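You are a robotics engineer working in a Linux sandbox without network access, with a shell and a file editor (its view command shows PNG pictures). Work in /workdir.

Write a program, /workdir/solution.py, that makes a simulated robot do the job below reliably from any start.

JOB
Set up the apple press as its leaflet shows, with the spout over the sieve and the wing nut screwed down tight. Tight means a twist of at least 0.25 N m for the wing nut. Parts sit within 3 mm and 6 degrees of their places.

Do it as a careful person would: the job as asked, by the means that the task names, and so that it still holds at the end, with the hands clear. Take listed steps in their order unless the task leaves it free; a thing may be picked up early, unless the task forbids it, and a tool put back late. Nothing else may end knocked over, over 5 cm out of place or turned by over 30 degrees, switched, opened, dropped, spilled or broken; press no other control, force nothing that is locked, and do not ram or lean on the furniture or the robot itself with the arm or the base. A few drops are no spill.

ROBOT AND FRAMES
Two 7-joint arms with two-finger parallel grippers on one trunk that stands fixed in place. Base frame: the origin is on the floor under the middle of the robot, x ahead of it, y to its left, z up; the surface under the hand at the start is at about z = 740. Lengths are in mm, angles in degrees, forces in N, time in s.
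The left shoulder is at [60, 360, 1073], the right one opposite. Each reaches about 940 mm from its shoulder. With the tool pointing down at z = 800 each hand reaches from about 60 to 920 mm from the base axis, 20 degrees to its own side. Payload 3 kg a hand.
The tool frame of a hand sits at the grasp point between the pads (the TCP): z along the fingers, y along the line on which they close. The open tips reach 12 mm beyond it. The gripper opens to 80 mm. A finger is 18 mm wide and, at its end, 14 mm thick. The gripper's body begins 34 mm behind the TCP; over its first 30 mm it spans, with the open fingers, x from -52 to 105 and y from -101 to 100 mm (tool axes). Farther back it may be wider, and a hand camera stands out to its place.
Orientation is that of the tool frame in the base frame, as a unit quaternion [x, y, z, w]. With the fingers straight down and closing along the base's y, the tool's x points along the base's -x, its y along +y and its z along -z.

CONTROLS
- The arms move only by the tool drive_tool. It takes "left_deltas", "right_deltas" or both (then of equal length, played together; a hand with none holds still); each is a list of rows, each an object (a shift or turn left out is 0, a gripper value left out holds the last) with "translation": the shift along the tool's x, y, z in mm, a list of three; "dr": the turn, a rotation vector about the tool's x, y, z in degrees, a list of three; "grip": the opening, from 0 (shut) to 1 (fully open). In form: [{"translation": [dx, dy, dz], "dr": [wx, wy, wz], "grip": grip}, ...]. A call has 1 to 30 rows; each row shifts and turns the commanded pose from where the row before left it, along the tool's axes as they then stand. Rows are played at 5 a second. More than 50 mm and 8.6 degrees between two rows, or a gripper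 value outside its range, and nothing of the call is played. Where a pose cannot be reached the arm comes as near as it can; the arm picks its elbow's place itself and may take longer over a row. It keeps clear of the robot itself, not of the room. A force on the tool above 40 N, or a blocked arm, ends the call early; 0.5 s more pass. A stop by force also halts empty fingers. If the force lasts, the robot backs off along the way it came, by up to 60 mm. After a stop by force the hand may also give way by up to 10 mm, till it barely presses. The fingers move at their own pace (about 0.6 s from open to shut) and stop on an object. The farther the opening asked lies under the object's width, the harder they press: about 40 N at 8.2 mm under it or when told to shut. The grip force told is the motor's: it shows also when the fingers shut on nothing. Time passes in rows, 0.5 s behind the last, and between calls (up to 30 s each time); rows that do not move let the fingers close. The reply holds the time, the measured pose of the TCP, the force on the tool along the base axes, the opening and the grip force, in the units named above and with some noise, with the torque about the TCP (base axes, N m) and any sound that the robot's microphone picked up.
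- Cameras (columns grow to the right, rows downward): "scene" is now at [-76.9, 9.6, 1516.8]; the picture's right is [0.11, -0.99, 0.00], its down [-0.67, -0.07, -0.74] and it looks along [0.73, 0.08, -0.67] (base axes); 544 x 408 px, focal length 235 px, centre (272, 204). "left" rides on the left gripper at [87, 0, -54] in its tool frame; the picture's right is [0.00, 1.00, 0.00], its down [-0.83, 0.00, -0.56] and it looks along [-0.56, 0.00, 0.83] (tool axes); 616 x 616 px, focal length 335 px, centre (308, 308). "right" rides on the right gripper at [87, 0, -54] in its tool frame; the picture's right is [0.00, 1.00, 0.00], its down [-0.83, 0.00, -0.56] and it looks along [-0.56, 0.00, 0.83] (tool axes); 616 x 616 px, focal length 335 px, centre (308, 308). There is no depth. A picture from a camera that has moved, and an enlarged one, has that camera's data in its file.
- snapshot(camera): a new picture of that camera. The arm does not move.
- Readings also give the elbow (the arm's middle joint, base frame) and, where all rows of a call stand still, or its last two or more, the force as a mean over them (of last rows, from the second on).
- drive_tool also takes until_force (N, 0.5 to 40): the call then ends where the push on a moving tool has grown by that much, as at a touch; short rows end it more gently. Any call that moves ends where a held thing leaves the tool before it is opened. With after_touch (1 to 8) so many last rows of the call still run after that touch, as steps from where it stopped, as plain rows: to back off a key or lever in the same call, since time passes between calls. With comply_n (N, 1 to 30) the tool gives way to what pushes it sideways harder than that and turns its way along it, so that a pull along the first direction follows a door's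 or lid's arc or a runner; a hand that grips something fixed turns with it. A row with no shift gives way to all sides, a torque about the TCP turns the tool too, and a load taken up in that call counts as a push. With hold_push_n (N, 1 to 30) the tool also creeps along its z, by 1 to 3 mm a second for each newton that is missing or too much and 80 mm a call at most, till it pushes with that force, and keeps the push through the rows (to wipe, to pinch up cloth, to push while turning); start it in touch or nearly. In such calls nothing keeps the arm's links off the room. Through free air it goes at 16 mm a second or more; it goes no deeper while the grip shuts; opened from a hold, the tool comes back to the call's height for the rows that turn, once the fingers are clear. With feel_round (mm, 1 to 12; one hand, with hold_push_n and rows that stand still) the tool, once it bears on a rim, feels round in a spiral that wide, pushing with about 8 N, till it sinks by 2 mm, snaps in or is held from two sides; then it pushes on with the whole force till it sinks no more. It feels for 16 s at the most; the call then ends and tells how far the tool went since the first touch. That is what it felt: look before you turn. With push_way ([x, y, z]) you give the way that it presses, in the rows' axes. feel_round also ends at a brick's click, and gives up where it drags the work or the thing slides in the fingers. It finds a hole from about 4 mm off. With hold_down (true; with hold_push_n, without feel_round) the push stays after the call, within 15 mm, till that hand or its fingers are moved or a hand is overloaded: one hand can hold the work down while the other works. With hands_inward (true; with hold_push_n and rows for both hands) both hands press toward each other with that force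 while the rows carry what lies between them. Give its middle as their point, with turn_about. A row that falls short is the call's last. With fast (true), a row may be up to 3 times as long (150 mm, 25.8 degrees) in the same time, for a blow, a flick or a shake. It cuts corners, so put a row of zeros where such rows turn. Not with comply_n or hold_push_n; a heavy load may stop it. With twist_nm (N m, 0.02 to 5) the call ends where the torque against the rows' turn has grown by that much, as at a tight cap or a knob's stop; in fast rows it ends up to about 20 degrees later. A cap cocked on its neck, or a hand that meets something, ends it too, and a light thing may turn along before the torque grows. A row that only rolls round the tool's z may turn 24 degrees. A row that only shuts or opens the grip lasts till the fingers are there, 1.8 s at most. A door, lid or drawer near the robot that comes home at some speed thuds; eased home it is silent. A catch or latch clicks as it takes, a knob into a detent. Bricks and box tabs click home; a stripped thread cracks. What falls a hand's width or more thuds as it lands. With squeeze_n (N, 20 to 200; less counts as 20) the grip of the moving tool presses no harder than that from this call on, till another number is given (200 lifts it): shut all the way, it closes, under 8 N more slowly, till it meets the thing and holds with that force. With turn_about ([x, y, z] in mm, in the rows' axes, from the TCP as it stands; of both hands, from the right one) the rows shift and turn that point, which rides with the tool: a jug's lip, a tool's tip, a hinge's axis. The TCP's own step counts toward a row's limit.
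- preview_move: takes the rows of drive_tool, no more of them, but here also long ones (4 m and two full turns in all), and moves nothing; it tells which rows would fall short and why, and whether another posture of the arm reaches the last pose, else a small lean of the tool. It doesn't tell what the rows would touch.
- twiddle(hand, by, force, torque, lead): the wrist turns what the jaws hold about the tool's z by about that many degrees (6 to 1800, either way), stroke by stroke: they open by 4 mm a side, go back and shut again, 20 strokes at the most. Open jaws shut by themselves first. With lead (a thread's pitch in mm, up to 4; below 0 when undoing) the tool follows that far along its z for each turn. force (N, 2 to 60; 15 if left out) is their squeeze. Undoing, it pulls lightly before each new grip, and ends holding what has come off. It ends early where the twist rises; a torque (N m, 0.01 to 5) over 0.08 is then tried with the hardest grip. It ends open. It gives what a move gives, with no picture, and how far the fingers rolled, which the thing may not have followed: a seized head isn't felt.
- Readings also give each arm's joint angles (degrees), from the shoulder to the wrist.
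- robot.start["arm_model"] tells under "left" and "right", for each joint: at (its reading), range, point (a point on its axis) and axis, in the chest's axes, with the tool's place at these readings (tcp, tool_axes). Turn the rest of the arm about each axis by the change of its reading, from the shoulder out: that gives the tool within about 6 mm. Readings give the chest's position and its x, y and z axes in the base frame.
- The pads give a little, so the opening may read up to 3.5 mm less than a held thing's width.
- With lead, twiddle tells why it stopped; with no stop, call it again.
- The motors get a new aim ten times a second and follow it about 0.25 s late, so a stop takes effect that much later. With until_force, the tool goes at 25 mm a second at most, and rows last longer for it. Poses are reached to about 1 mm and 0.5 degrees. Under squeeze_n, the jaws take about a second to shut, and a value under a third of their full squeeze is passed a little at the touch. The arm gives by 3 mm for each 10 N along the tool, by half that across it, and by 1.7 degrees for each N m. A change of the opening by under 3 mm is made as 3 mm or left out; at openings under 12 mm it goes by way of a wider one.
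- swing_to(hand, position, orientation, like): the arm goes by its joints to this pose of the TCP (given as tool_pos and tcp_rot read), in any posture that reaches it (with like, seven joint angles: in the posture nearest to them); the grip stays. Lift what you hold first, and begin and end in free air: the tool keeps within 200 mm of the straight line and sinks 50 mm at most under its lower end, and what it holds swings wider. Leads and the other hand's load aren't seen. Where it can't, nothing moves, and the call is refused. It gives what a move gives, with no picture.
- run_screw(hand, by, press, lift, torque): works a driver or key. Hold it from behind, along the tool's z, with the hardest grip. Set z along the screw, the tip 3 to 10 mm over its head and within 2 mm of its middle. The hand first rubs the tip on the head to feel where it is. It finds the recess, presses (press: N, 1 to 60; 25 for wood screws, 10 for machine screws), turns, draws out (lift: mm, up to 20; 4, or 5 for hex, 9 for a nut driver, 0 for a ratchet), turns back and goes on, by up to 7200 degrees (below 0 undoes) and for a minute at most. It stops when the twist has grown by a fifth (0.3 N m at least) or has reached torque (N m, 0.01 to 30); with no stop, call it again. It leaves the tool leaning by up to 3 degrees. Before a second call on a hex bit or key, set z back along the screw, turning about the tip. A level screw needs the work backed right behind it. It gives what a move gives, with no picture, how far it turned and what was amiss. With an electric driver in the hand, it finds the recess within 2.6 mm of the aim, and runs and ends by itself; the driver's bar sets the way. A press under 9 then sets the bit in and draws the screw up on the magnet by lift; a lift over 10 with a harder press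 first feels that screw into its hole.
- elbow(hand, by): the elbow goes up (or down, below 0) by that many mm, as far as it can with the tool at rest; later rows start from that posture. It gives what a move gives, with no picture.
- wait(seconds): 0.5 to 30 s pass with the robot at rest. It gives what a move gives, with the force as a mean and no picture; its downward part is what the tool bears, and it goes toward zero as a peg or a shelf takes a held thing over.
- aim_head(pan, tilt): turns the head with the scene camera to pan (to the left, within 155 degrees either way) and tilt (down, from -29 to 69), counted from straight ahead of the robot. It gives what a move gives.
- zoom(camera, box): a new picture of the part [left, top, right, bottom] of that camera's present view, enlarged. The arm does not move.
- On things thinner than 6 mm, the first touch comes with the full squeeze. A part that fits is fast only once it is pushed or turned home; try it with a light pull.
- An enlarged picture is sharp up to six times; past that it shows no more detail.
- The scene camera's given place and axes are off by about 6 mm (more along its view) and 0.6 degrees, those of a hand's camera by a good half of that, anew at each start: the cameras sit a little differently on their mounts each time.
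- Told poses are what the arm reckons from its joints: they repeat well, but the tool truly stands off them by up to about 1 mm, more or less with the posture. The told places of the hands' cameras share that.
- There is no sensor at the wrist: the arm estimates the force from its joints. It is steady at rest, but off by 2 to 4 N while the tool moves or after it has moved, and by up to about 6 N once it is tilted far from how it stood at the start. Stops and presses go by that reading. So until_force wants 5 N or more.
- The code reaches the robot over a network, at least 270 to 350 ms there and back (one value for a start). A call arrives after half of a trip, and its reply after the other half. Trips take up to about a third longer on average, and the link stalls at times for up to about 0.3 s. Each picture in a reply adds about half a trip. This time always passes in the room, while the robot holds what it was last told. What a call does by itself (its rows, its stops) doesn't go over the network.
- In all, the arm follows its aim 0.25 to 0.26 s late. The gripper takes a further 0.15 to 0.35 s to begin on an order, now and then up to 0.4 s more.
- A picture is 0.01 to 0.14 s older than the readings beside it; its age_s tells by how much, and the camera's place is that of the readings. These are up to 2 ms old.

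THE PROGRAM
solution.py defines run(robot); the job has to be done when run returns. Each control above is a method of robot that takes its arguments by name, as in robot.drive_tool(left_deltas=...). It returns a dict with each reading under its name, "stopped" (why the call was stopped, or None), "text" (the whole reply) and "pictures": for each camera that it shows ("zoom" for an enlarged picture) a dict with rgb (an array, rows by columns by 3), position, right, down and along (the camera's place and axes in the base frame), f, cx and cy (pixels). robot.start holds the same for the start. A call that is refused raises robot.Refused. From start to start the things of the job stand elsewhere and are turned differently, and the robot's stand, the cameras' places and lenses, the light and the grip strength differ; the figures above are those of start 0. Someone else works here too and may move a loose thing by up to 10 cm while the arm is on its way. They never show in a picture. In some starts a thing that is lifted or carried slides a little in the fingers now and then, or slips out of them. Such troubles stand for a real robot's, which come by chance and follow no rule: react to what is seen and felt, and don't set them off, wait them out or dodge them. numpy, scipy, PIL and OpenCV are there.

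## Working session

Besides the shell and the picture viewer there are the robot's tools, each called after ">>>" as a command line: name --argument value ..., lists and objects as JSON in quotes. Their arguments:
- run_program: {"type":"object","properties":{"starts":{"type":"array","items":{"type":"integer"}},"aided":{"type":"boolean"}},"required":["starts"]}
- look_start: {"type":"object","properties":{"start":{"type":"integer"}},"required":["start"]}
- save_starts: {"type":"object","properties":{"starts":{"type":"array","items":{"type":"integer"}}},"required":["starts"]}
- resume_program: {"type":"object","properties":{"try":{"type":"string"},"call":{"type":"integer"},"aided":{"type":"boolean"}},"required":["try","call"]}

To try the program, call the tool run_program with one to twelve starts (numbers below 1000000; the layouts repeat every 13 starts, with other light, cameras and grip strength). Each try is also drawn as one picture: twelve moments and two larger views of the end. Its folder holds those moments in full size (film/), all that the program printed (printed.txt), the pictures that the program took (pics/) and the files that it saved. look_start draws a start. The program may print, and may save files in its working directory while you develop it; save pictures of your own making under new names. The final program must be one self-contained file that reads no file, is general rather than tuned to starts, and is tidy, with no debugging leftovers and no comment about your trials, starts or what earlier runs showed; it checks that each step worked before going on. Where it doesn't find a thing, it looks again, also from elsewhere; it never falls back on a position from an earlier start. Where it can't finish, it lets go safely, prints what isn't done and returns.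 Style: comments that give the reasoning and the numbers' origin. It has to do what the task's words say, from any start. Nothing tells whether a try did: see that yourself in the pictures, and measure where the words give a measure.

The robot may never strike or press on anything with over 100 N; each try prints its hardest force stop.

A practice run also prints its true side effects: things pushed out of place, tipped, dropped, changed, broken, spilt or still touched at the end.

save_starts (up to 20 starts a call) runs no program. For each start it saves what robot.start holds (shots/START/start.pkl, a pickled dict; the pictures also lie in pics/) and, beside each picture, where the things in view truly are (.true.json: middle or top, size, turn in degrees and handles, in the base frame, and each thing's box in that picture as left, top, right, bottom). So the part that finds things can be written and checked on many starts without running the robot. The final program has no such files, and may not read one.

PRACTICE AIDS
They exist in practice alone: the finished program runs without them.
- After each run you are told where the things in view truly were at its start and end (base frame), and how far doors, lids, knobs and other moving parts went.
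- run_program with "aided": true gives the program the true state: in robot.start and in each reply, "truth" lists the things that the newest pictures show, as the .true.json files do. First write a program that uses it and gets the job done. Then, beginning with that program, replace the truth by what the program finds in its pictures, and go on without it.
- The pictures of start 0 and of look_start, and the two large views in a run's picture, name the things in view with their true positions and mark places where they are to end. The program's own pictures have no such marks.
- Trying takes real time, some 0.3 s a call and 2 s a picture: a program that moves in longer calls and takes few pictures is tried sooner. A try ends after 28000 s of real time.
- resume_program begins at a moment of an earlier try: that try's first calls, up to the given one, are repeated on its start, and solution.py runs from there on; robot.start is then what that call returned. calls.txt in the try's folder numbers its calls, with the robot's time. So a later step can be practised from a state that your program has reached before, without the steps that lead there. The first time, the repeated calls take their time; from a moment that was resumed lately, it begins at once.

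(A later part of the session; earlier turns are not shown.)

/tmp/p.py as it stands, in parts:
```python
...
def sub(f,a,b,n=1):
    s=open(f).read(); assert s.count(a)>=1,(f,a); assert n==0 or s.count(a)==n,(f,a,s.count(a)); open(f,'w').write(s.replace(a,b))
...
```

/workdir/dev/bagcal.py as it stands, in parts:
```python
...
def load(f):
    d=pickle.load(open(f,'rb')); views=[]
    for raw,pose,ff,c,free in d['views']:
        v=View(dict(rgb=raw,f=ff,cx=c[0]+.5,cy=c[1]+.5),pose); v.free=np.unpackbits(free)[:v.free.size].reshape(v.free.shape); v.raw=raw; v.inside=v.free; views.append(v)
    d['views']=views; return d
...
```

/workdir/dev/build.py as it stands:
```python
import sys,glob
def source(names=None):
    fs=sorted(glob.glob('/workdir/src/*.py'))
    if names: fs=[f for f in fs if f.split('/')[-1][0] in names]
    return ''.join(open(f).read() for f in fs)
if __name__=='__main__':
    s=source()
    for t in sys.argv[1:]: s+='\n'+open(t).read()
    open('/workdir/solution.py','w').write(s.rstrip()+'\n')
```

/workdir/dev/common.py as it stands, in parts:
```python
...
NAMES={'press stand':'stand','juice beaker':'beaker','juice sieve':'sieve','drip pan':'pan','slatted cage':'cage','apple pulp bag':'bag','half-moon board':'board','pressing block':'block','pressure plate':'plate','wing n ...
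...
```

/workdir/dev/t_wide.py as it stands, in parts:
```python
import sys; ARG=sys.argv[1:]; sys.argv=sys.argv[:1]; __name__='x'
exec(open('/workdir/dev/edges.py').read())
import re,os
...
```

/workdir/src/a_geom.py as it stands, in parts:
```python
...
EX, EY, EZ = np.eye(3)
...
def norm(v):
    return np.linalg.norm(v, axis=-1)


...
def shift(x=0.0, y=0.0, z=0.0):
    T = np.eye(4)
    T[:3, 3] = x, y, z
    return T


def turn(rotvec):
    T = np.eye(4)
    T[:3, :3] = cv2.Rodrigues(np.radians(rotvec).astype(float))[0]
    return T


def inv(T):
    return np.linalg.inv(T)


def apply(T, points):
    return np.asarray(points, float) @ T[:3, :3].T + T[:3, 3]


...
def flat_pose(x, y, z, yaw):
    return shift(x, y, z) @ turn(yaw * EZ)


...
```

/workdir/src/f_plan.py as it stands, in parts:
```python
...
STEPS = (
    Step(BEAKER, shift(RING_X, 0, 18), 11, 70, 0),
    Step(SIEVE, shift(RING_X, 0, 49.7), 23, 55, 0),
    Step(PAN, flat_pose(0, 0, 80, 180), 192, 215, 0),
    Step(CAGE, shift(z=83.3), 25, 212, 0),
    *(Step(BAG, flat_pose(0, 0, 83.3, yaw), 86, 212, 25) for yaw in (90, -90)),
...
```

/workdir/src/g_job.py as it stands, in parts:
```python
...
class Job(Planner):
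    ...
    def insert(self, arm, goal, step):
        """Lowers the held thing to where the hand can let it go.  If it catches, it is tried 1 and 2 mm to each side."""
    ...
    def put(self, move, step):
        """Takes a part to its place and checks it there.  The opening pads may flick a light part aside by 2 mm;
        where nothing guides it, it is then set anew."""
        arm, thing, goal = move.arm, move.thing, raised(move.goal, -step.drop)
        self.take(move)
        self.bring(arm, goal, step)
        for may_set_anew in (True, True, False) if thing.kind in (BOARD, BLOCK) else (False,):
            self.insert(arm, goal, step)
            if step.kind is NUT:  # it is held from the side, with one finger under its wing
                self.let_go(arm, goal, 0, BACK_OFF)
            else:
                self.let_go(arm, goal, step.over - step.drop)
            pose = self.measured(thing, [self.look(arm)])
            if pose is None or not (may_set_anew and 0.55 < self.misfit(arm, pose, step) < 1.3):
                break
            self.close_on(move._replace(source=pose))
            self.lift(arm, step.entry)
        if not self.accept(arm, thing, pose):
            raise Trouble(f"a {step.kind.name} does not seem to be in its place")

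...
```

```bash
cd /workdir; cat > dev/t_blk.py <<'E'
from common import *
import re
# measured miss at acceptance against the true miss at the end, in the press frame (x from ring to spindle)
rows=[]
for run in sorted(glob.glob('/workdir/runs/05[4-8]*')+glob.glob('/workdir/runs/060*')):
    try: L=open(run+'/log.txt').read().split('\n')
    except: continue
    if not any('== end' in l for l in L) or not any('calib' in l for l in L): continue
    fs=sorted(glob.glob(run+'/fits/*_truth.pkl')); T=[pickle.load(open(f,'rb')) for f in fs]
    st=[t for tr in T for t in tr if NAMES.get(t['name'])=='stand'][-1]
    nut=[t for tr in T for t in tr if NAMES.get(t['name'])=='nut'][-1]
    cal=[l for l in L if l.startswith('calib')]
    S=flat_pose(*st['centre'],st['yaw'])@shift(0,30); S[:2,3]=(S[:2,3]+nut['centre'][:2])/2
    blocks={}
    for tr in T[-45:]:
        for t in tr:
            if NAMES.get(t['name'])=='block' and t['centre'][2]>930:
                p=apply(inv(S),t['centre'])[:2]; PL=np.array([(0,23),(0,-23),(23,0),(-23,0)]); k=norm(PL-p).argmin(); d=p-PL[k]
                blocks[k]=d[::-1] if k>1 else d
    for k,d in blocks.items(): rows.append((k,*d))
    print(run[14:],*[f'{k}:{d.round(1)}' for k,d in sorted(blocks.items())])
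r=np.array(rows)
for k in range(4): print(k,r[r[:,0]==k,1:].mean(0).round(2),r[r[:,0]==k,1:].std(0).round(2))
print(np.sort(norm(r[:,1:]))[-12:].round(1),len(r))
E
cd dev; python3 t_blk.py | tail -45
```

```text
057_start70 0:[0.9 1.1] 1:[ 1.2 -0.5] 2:[-0.3 -1.1] 3:[ 0.8 -0.9]
057_start71 0:[ 0.8 -0. ] 1:[-0.7  1. ] 2:[ 1.2 -0.9] 3:[1.8 0.1]
057_start72 0:[-0.2  0. ] 1:[-0.4 -0. ] 2:[0.4 0.2] 3:[-0.4  1.2]
057_start73 0:[1.8 1. ] 1:[-0.4 -0. ] 2:[ 0.4 -0.8] 3:[0.6 1.2]
057_start74 0:[0.4 1.3] 1:[0. 3.] 2:[ 1.5 -0.1] 3:[1.8 0.6]
057_start75 0:[-0.3  1.1] 1:[0.5 0.9] 2:[-0.4 -1.9] 3:[ 0.7 -1. ]
057_start76 0:[ 0. -1.] 1:[ 0. -1.] 2:[ 0. -1.] 3:[1. 0.]
057_start77 0:[0.2 1.1] 1:[-0.1 -0. ] 2:[-0.5 -0.4] 3:[0.6 0.5]
057_start78 0:[0.7 1. ] 1:[0.9 1. ] 2:[1.6 1.3] 3:[0.4 0.3]
057_start79 0:[2.4 1.5] 1:[-0.8  0.9] 2:[0.5 0. ] 3:[1.9 1.6]
057_start80 0:[-0.3  0. ] 1:[0.3 0. ] 2:[-0.2 -0.5] 3:[0.2 0.5]
057_start81 0:[1. 0.] 1:[1. 0.] 2:[0. 1.] 3:[ 0. -2.]
058_start82 0:[0. 0.] 1:[1. 0.] 2:[0. 0.] 3:[1. 0.]
058_start83 0:[ 0.2 -0.2] 1:[1.  0.5] 2:[0.2 0.9] 3:[-0.1 -0.7]
058_start84 0:[-0.2  0. ] 1:[-0.7  1. ] 2:[1.2 0.1] 3:[-0.2 -1. ]
058_start85 0:[ 0.9 -1. ] 1:[-0.4 -0. ] 2:[-0.6  0.3] 3:[-0.4 -0.8]
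058_start86 0:[0.8 0. ] 1:[-0.4 -0. ] 2:[0.4 1.2] 3:[0.6 1.2]
058_start87 0:[0.4 1.3] 1:[0.2 1. ] 2:[ 0.3 -2. ] 3:[ 1.6 -0.4]
058_start88 0:[-0.3  0.1] 1:[-0.6  0. ] 2:[1.4 1.2] 3:[-0.4 -0. ]
058_start89
058_start90 0:[-0.8  1.1] 1:[-1.1  0.1] 2:[0.4 0.6] 3:[-0.3 -0.5]
058_start91 0:[-0.8  1. ] 1:[-0.6  0. ] 2:[0.6 0.8] 3:[ 1.4 -0.2]
058_start92 0:[1.4 1.4] 1:[-0.8  0.9] 2:[ 1.4 -1.1] 3:[ 1.6 -0.4]
058_start93 0:[ 0.2 -1. ] 1:[-1.2 -0. ] 2:[-0.2  1. ] 3:[-0.8 -1. ]
060_start100 0:[0.5 0.3] 1:[-0.9  1.9] 2:[1.6 0.9] 3:[1.8 0.6]
060_start101 0:[-0.3  0.1] 1:[ 0.3 -2. ] 2:[-0.6  0.1] 3:[-0.3 -1. ]
060_start102 0:[ 0. -2.] 1:[-1.  0.] 2:[ 0. -1.] 3:[0. 0.]
060_start103 0:[-0.8  1.1] 1:[-1.1  0.1] 2:[-0.5 -1.4] 3:[0.6 0.5]
060_start104 0:[-1.8  0. ] 1:[-0.6  1. ] 2:[ 1.6 -1.2] 3:[ 0.4 -1.2]
060_start105 0:[2.5 0.5] 1:[-0.7 -0.1] 2:[-0.4  1.1] 3:[1.8 0.6]
060_start94 0:[-1.  0.] 1:[0. 1.] 2:[ 0. -1.] 3:[0. 0.]
060_start95 0:[1. 1.] 1:[0. 1.] 2:[1. 0.] 3:[2. 1.]
060_start96 0:[0.9 1.1] 1:[0.  0.2] 2:[ 0.9 -0.3] 3:[0.1 0.3]
060_start97 0:[0.9 1. ] 1:[-0.7  1. ] 2:[1.2 1.1] 3:[2.8 0.1]
060_start98 0:[ 1.9 -1. ] 1:[ 0.7 -1. ] 2:[-1.6  0.3] 3:[-0.4  0.2]
060_start99 0:[0.8 0. ] 1:[-0.4 -0. ] 2:[-0.6 -0.7] 3:[0.6 0.2]
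0 [0.39 0.34] [0.93 0.82]
1 [-0.18  0.34] [0.67 0.86]
2 [ 0.34 -0.1 ] [0.79 0.93]
3 [ 0.66 -0.  ] [0.88 0.8 ]
[2.  2.  2.1 2.1 2.1 2.1 2.2 2.5 2.5 2.8 2.8 3. ] 140
```

```bash
cd /workdir; cat > dev/t_blk2.py <<'E'
from common import *
import re
rows=[]
for run in sorted(glob.glob('/workdir/runs/05[4-8]*')+glob.glob('/workdir/runs/060*')):
    try: L=open(run+'/log.txt').read().split('\n')
    except: continue
    if not any('== end' in l for l in L) or not any('calib' in l for l in L): continue
    fs=sorted(glob.glob(run+'/fits/*_truth.pkl')); T={int(f.split('/')[-1][:4]):pickle.load(open(f,'rb')) for f in fs}
    st=[t for tr in T.values() for t in tr if NAMES.get(t['name'])=='stand'][-1]
    nut=[t for tr in T.values() for t in tr if NAMES.get(t['name'])=='nut'][-1]
    if nut['centre'][2]<1000: continue
    S=flat_pose(*st['centre'],st['yaw'])@shift(0,30); S[:2,3]=(S[:2,3]+nut['centre'][:2])/2
    S=S@turn(90*EZ); S[2,3]=740
    n=0; last=''; goal=None
    for i,l in enumerate(L):
        m=re.match(r' *(\d+) (snapshot|zoom) (\w+)',l)
        if m: n=int(m[1]); side=m[3]; last=m[2]
        if l.startswith('== put'): goal=np.array(re.findall(r'[-\d.]+',l),float)
        m=re.match(r'.. verdict block True \[(.*)\]',l)
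        if m and last=='snapshot' and n in T:
            miss=np.array(m[1].split(),float)
            step=min(STEPS[8:12],key=lambda s:norm((S@s.place)[:3,3]-goal[:3])); P=S@step.place
            def true(tr):
                c=[apply(inv(P),t['centre'])-(0,0,10) for t in tr if NAMES.get(t['name'])=='block']; c=[x for x in c if norm(x)<6]
                return c[0][:2] if c else None
            now=true(T[n]); ends=[true(T[k]) for k in T if k>=n]; ends=[e for e in ends if e is not None]
            if now is None: continue
            aim=apply(inv(P),goal[:3])[:2]
            rows.append((*miss[:2],*now,*ends[-1],*aim))
            if norm(ends[-1])>1.95: print(run[14:],n,side,'measured',miss[:2],'true now',now.round(1),'end',ends[-1].round(1),'aim',aim.round(1))
r=np.array(rows); print(len(r))
for nm,v in (('measured',r[:,:2]),('true now',r[:,2:4]),('end',r[:,4:6]),('true-measured',r[:,2:4]-r[:,:2]),('end-now',r[:,4:6]-r[:,2:4]),('aim',r[:,6:8]),('true-measured-aim',r[:,2:4]-r[:,:2]-r[:,6:8])): print(nm,np.sqrt((v**2).mean(0)).round(2))
E
cd dev; python3 t_blk2.py | tail -45
```

```text
057_start73 287 right measured [-0.8 -0.8] true now [-0.8 -1. ] end [-1.8 -1. ] aim [0.6 0.4]
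057_start74 413 right measured [-0.5 -2. ] true now [-0. -3.] end [-0. -3.] aim [-0.4 -0.7]
057_start75 592 right measured [-0.4  1.6] true now [-0.4  1.9] end [-0.4  1.9] aim [-0.1  0.4]
057_start78 292 left measured [ 0.9 -0.8] true now [ 1.6 -1.3] end [ 1.6 -1.3] aim [ 0.4 -0.3]
057_start79 295 right measured [ 0.3 -1.3] true now [ 0.9 -1.7] end [ 1.9 -1.6] aim [ 0.8 -0.1]
057_start79 327 right measured [-1.2 -0.6] true now [-1.4 -1.4] end [-2.4 -1.5] aim [-0.2 -0.7]
057_start81 288 right measured [-0.2  2.5] true now [0. 2.] end [0. 2.] aim [-0.2 -0.2]
058_start87 455 left measured [-0.3  1.3] true now [0.3 2. ] end [0.3 2. ] aim [ 0.7 -0.3]
060_start100 480 right measured [-1.   0.1] true now [-3.3 -0.3] end [ 0.9 -1.9] aim [ 0.1 -1.2]
060_start100 580 left measured [ 0.7 -1.1] true now [ 0.9 -1.9] end [ 0.9 -1.9] aim [ 0.2 -0.6]
060_start101 292 right measured [-0.5  1.1] true now [-1.4  1.1] end [-0.3  2. ] aim [-0.5  0.7]
060_start102 361 left measured [0.1 1.1] true now [1. 1.] end [0. 2.] aim [ 0.5 -0.1]
060_start104 339 left measured [ 0.5 -0.2] true now [1.6 0.2] end [1.6 1.2] aim [0.8 0.9]
060_start105 511 right measured [-0.9  0.4] true now [-1.6  0.6] end [-2.5 -0.5] aim [-0.7 -0.7]
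060_start95 222 right measured [ 0.6 -0.2] true now [ 1. -1.] end [ 2. -1.] aim [ 0.7 -0.9]
060_start97 298 left measured [ 1.  -0.3] true now [ 1.8 -0.1] end [ 2.8 -0.1] aim [0.9 0.3]
060_start98 503 right measured [-1.1  0. ] true now [-1.8 -0. ] end [-1.9  1. ] aim [-0.1  0.8]
141
measured [0.59 0.65]
true now [0.83 0.82]
end [0.93 0.9 ]
true-measured [0.51 0.47]
end-now [0.62 0.45]
aim [0.57 0.53]
true-measured-aim [0.6  0.49]
```

```bash
cd /workdir; awk '$1>=385 && $1<=414 && $1+0==$1 {p=1} $1+0==$1 && $1>414 {p=0} p' runs/057_start74/log.txt | cut -c1-200 | sed 's/ q7=.*\]//' | head -70
```

```text
 385 t=1015 drive r n=1  p=[690.7, -472.7, 756.9] F=[3.2, 0.4, 1.1] M=[-0.02, 0.23, 0.12] o=19.5 g=21.2  
 386 snapshot right 
     fit block share=0.85 d=[-0.09 -0.04 -0.1  -0.03 -0.06 -0.3 ] at=[ 720.42 -459.18  740.03] yaw=-155.1 tilt=0.2
 387 t=1018 drive r n=1 {'until_force': 14.0} p=[690.2, -472.5, 786.5] F=[3.2, 1.0, -0.9] M=[-0.11, 0.23, -0.18] o=19.5 g=21.2  
     err [-0.5  0.2 -0.4  0.  -0.   0. ]
== put [647.47  56.88 947.23] -96.2
 388 t=1025 drive r n=30  p=[646.1, 7.6, 1044.0] F=[1.5, 0.4, -1.0] M=[0.09, -0.1, 0.03] o=19.5 g=21.2  
 389 t=1027 drive r n=3  p=[644.2, 23.9, 1052.6] F=[4.1, 2.3, -1.9] M=[-0.11, 0.14, 0.24] o=19.5 g=21.1  
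     err [ 0.5 -0.5  0.6  0.1 -0.2 -0.3]
 390 snapshot right 
     fit block share=0.83 d=[-0.03  0.01 -0.02  0.    0.07  0.02] at=[ 647.92   56.7  1036.  ] yaw=-96.4 tilt=0.2
 391 t=1032 drive r n=4 {'until_force': 7.0} p=[643.7, 24.1, 972.3] F=[1.5, 3.3, 0.6] M=[-0.42, -0.05, 0.13] o=19.5 g=20.9  
     err [-0.  -0.2  0.3 -0.  -0.1  0.2]
 392 snapshot right 
     fit block share=0.80 d=[-0.01  0.01 -0.    0.    0.02  0.03] at=[647.44  56.5  955.59] yaw=-95.9 tilt=0.2
 393 t=1034 drive r n=2  p=[643.7, 24.1, 972.4] F=[1.5, 3.4, 0.7] M=[-0.43, -0.07, 0.12] o=19.5 g=21.4  
     err [-0.  -0.2  0.4 -0.  -0.   0.2]
 394 t=1035 drive r n=1 {'until_force': 7.0} p=[644.0, 24.5, 963.5] F=[3.7, 3.8, 4.0] M=[-0.27, 0.04, 0.04] o=19.5 g=20.3  
     err [ 0.3  0.2  2.   0.3  0.2 -0.3]
 395 t=1037 drive r n=2  p=[643.9, 24.5, 961.3] F=[2.4, 2.1, 0.6] M=[-0.19, 0.08, -0.05] o=29.5 g=0.0  
 396 t=1041 drive r n=3 {'until_force': 7.0} p=[643.5, 24.9, 1048.6] F=[2.2, 1.6, -0.4] M=[0.07, 0.2, 0.03] o=29.5 g=0.1  
     err [-0.4  0.4 -0.7 -0.2 -0.   0.1]
 397 snapshot right 
     fit block share=0.92 d=[ 0.34 -0.41  0.4  -0.45 -0.05 -0.38] at=[647.81  56.48 947.63] yaw=-96.6 tilt=0.5
     fit block share=0.92 d=[ 0.38  0.12  0.   -0.    0.   -0.37] at=[647.85  57.   947.23] yaw=-96.6 tilt=0.0
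     fit block share=0.92 d=[-0.04 -0.58  0.42 -0.41 -0.08 -0.01] at=[647.81  56.43 947.65] yaw=-96.6 tilt=0.4
   verdict block True [-0.3 -0.4  0.4] -0.4 0.5
STATE 397
== take block right g28 cost=0.7 from [ 635.47 -110.52  740.01] yaw -84 to [601.73  61.85 947.23] yaw -96 cpu=58
 398 t=1046 drive r n=10  p=[639.2, -143.0, 847.3] F=[0.8, 3.0, -0.2] M=[-0.22, 0.13, 0.07] o=29.5 g=0.0  
     err [ 0.4  0.1  0.4 -0.4 -0.   0.3]
 399 snapshot right 
     fit block share=0.91 d=[-0.54  0.5   0.    0.    0.    0.15] at=[ 634.93 -110.01  740.02] yaw=-84.0 tilt=0.0
 400 t=1051 drive r n=3 {'until_force': 7.0} p=[638.6, -142.7, 761.5] F=[1.6, 1.1, 1.0] M=[-0.03, 0.12, 0.22] o=29.5 g=0.0  
     err [ 0.2 -0.1  0.6  0.2  0.2 -0.3]
 401 t=1052 drive r n=1 {'until_force': 7.0} p=[638.5, -142.8, 756.9] F=[1.0, 2.7, 0.3] M=[-0.27, -0.06, 0.24] o=29.5 g=0.0  
     err [ 0.1 -0.2  0.   0.2  0.1  0.2]
 402 t=1054 drive r n=1  p=[638.4, -142.8, 756.5] F=[1.1, 2.7, 0.3] M=[-0.29, -0.06, 0.18] o=19.5 g=20.8  
 403 snapshot right 
     fit block share=0.84 d=[-0.15 -0.15 -0.18 -0.01 -0.16 -0.2 ] at=[ 635.17 -109.67  740.04] yaw=-83.7 tilt=0.1
 404 t=1056 drive r n=1 {'until_force': 14.0} p=[637.8, -142.1, 787.1] F=[-0.1, -0.1, -2.8] M=[0.15, -0.12, -0.22] o=19.5 g=20.9  
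     err [-0.6  0.7  0.6  0.  -0.   0.2]
== put [601.73  61.85 947.23] -96.2
 405 t=1063 drive r n=25  p=[597.9, 30.2, 1050.1] F=[1.7, 1.5, -1.8] M=[-0.18, 0.09, 0.02] o=19.5 g=20.9  
     err [-0.   1.2 -1.5 -0.1 -0.3  0.1]
 406 snapshot right 
     fit block share=0.83 d=[-0.05  0.   -0.03  0.    0.06  0.02] at=[ 601.66   62.66 1033.72] yaw=-96.2 tilt=0.4
 407 t=1068 drive r n=4 {'until_force': 7.0} p=[597.9, 28.6, 971.6] F=[3.4, 2.1, 1.6] M=[-0.21, 0.2, 0.15] o=19.5 g=21.0  
     err [-0.1 -0.4  0.1 -0.2  0.2 -0. ]
 408 snapshot right 
     fit block share=0.83 d=[-0.02 -0.   -0.01  0.   -0.01  0.01] at=[601.64  61.35 955.26] yaw=-96.2 tilt=0.3
 409 t=1070 drive r n=2  p=[597.8, 28.6, 971.7] F=[3.3, 2.1, 1.6] M=[-0.2, 0.19, 0.14] o=19.5 g=21.4  
     err [-0.2 -0.4  0.2 -0.2  0.2 -0. ]
 410 t=1071 drive r n=1 {'until_force': 7.0} p=[598.5, 29.3, 963.1] F=[2.6, 1.3, -0.9] M=[-0.09, 0.13, 0.12] o=19.5 g=20.7 STOP stopped in row 1 (right hand): the force on
 411 t=1073 drive r n=2  p=[598.5, 29.3, 963.1] F=[2.2, 1.3, -1.5] M=[-0.06, 0.15, 0.1] o=29.5 g=0.0  
 412 t=1077 drive r n=3 {'until_force': 7.0} p=[598.1, 29.2, 1051.1] F=[2.6, 2.1, -1.4] M=[-0.11, 0.27, -0.11] o=29.5 g=0.0  
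     err [-0.4 -0.1  0.   0.   0.   0. ]
 413 snapshot right 
     fit block share=0.87 d=[ 1.92 -0.77  0.47 -0.6  -0.04  0.41] at=[603.66  61.08 947.7 ] yaw=-95.8 tilt=0.6
     fit block share=0.90 d=[-0.14  0.28 -0.   -0.   -0.    0.44] at=[603.7   61.53 947.23] yaw=-95.8 tilt=0.0
     fit block share=0.87 d=[-0.01 -0.44  0.46 -0.6  -0.12 -0.04] at=[603.69  61.09 947.7 ] yaw=-95.8 tilt=0.6
   verdict block True [-0.5 -2.   0.5] 0.4 0.6
STATE 413
== take pressure plate right g2 cost=0.0 from [ 553.77 -343.49  739.99] yaw -135 to [624.6   59.37 967.23] yaw -96 cpu=59
 414 t=1083 drive r n=14  p=[552.8, -343.4, 851.4] F=[1.2, 2.4, 1.4] M=[-0.28, 0.11, 0.04] o=39.5 g=0.0  
     err [-1.   0.1  0.4 -0.1  0.1 -0.2]
```

```bash
cd /workdir; cp solution.py /tmp/final_061.py; mkdir -p dev/keep; cp solution.py dev/keep/final_061.py; python3 - <<'E'
import glob,re
for r in ('1000','1002','1008'):
    L=[l.split() for l in open(f'/workdir/runs/061_start{r}/calls.txt') if l.strip() and l.split()[0].isdigit()]
    s=''.join({'drive_tool':'d','snapshot':'S','zoom':'Z','wait':'w','elbow':'e','swing_to':'x'}.get(l[3],'?') for l in L)
    print(r); 
    for k in range(0,len(s),100): print(f'{k+1:4d}',s[k:k+100])
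E
ls runs/061_start1008/pics | sed -n 20,30p
```

```text
1000
   1 dddSdSdSdSddSdSdSdSdwZdwZdwZdwZddwZdwZdwZdwZddSdddSdddSdSddddSdxdSdddSddSdSddddSddddSdxdSdSdSdeSddwZ
 101 dwZdwZdwZdxdSdSdSdSdxdSdSdSdSdwZdwZdwZdwZddxdSdddSddSdSddddSdddSdddSddddSddSdddSdddSdSddddSddSdddSdd
 201 dSdSddddSdxdwZdwZdwZdwZddxdSddddddwZdwZdwZdwZddxdSdddSddSdSddddSddwZdwZdwZdwZdeSdddddddddxdwZdwZdwZd
 301 wZdSdddSdddeSdSddddSdSdddSdddSdSddddSdSdddSddSdSddddSdSdddSddSdSddddSdSdddSddSdSddddSdSdddSddSdSdddd
 401 SdSdddSdddSdSddddSddSdddSdddSdSddddSdSdddddSdddddSdddddSdddddSdddddSdddddSdddddSdddddSdddddSdddddSdd
 501 dddSdddddSddddddddddSdd
1002
   1 dddSdSdSdSddSdSdSdSdwZdwZdwZdwZdxdwZdwZdwZdwZdSdddSdddSdSddddSdSdddSdddSdSdSdSdwZdwZdwZdwZdSdSdSdSdx
 101 dSdSdSdSdxdwZdwZdwZddwZdSdddSddSdSddddSdSdddSddSdSddddSddSdddSdddSdSddddSddSdddSdddSdSddddSdwZdwZdwZ
 201 ddwZdSdddddddddwZdwZdwZddwZdSdddSdddSdSddddSdwZdwZdwZddwZdxdSdddSdddSdSddddSddSdddSddSdddSdSdddSddSd
 301 SddddSdxdSdddSddeSdSddddSdSdddSdSddddSdSdddSddSdSddddSdSdddSddSdSddddSdSddddddSdSdSdSdwZdwZdwZdwZddS
 401 dSdSdSdxdSdSdSdSddwZdwZdwZddwZdxdSdddSdddSdSddddSdSdddSdSddddSddSdddSddSdSddddSddSdddSddeSdSddddSddS
 501 ddddddSdddddSdddddSdddddSdddddSdddddSdddddSdddddSdddddSdddddSdddddSddddddddSddx
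1008
   1 dddSdSdSdSddSdSdSdSdwZdwZdwZdwZddwZdwZdwZdwZddSdddSddSdSddddSdxdSdddSdddSdSddddSddSddddSdSdddSdddSdS
 101 ddddSdxdSdddSddSdSddddSddSdddSdddSdSddddSdwZdwZdwZddwZddSdddSdddSdSddddSdwZdwZdwZddwZddeSddddddddddx
 201 dwZdwZdwZddwZdxdSdddSddSdSddddSdSdddSddSdSddddSdSdddSddSdSddddSdSdddSdSddddSddSddddddSdSdSdSddwZdwZd
 301 wZdwZddSdSdSdSdxdSdSdSdSdxdwZdwZdwZddwZdxdSdddSddSdSddddSdSdddSdddSdSddddSddSdddSddSdddSdSdddSdddSdS
 401 ddddSdxdSdddSdddeSdSddddSddSdddSdddSdSddddSdeSdddddSdddddSdddddSdddddSdddddSdddddSdddddSdddddSdddddS
 501 dddddSdddddSdddddSdddddddSdxd
023_right.png
025_right.json
025_right.png
029_zoom.json
029_zoom.png
033_zoom.json
033_zoom.png
036_zoom.json
036_zoom.png
040_zoom.json
040_zoom.png
```

```bash
cd /workdir; python3 - <<'E'
import glob,re
from PIL import Image
rows=[]
for r,pat,after in (('1002','SddddddSdSdSdS',2),('1008','SddddddSdSdSdS',2),('1000',None,1)):
    L=[l.split() for l in open(f'/workdir/runs/061_start{r}/calls.txt') if l.strip() and l.split()[0].isdigit()]
    s=''.join({'drive_tool':'d','snapshot':'S','zoom':'Z','wait':'w','elbow':'e','swing_to':'x'}.get(l[3],'?') for l in L)
    pf=sorted((p for p in glob.glob(f'/workdir/runs/061_start{r}/pics/*.png') if '/000_' not in p),key=lambda p:int(p.split('/')[-1].split('_')[0]))
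    k=s.find(pat) if pat else 85
    n=sum(c in 'SZ' for c in s[:k]); print(r,k,s[k:k+8],len(pf),sum(c in 'SZ' for c in s),pf[n])
    rows.append([Image.open(pf[n+j]).convert('RGB').rotate(180).resize((400,400)) for j in ((0,2,5) if pat else (-1,0,5))])
W=Image.new('RGB',(1200,1200))
for i,row in enumerate(rows):
    for j,im in enumerate(row): W.paste(im,(400*j,400*i))
W.save('/tmp/a.png')
E
```

```text
1002 371 SddddddS 167 167 /workdir/runs/061_start1002/pics/424_right.png
1008 278 SddddddS 144 144 /workdir/runs/061_start1008/pics/323_right.png
1000 85 dxdSdSdS 142 142 /workdir/runs/061_start1000/pics/112_right.png
```

View /tmp/a.png

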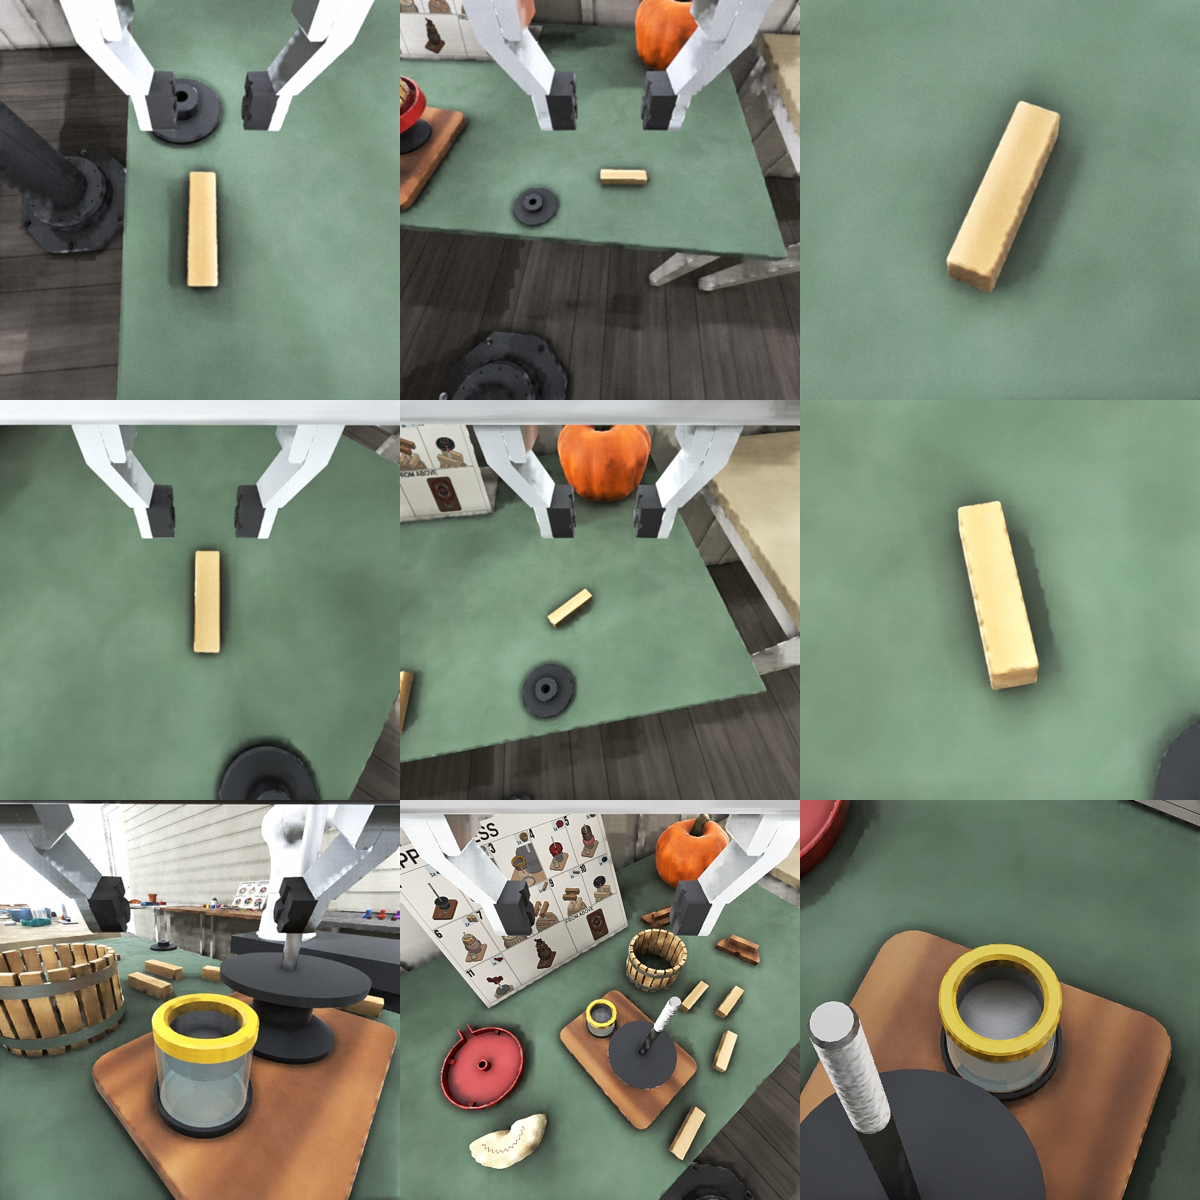

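```bash
cd /workdir/src; python3 - <<'E'
import sys; sys.path.insert(0,'/workdir/dev')
from p import *
sub('g_job.py','''        """Takes a part to its place and checks it there.  The opening pads may flick a light part aside by 2 mm;
        where nothing guides it, it is then set anew."""''','''        """Takes a part to its place and checks it there.  The opening pads may flick a light part aside by 2 mm.
        Where nothing guides it, it is set anew if it is 1.3 off: the measuring and the nut's twist add up to 1 each."""''')
sub('g_job.py','0.55 < self.misfit','0.43 < self.misfit')
E
cd /workdir; bash dev/mk.sh x_run
```

```text
(no output)
```

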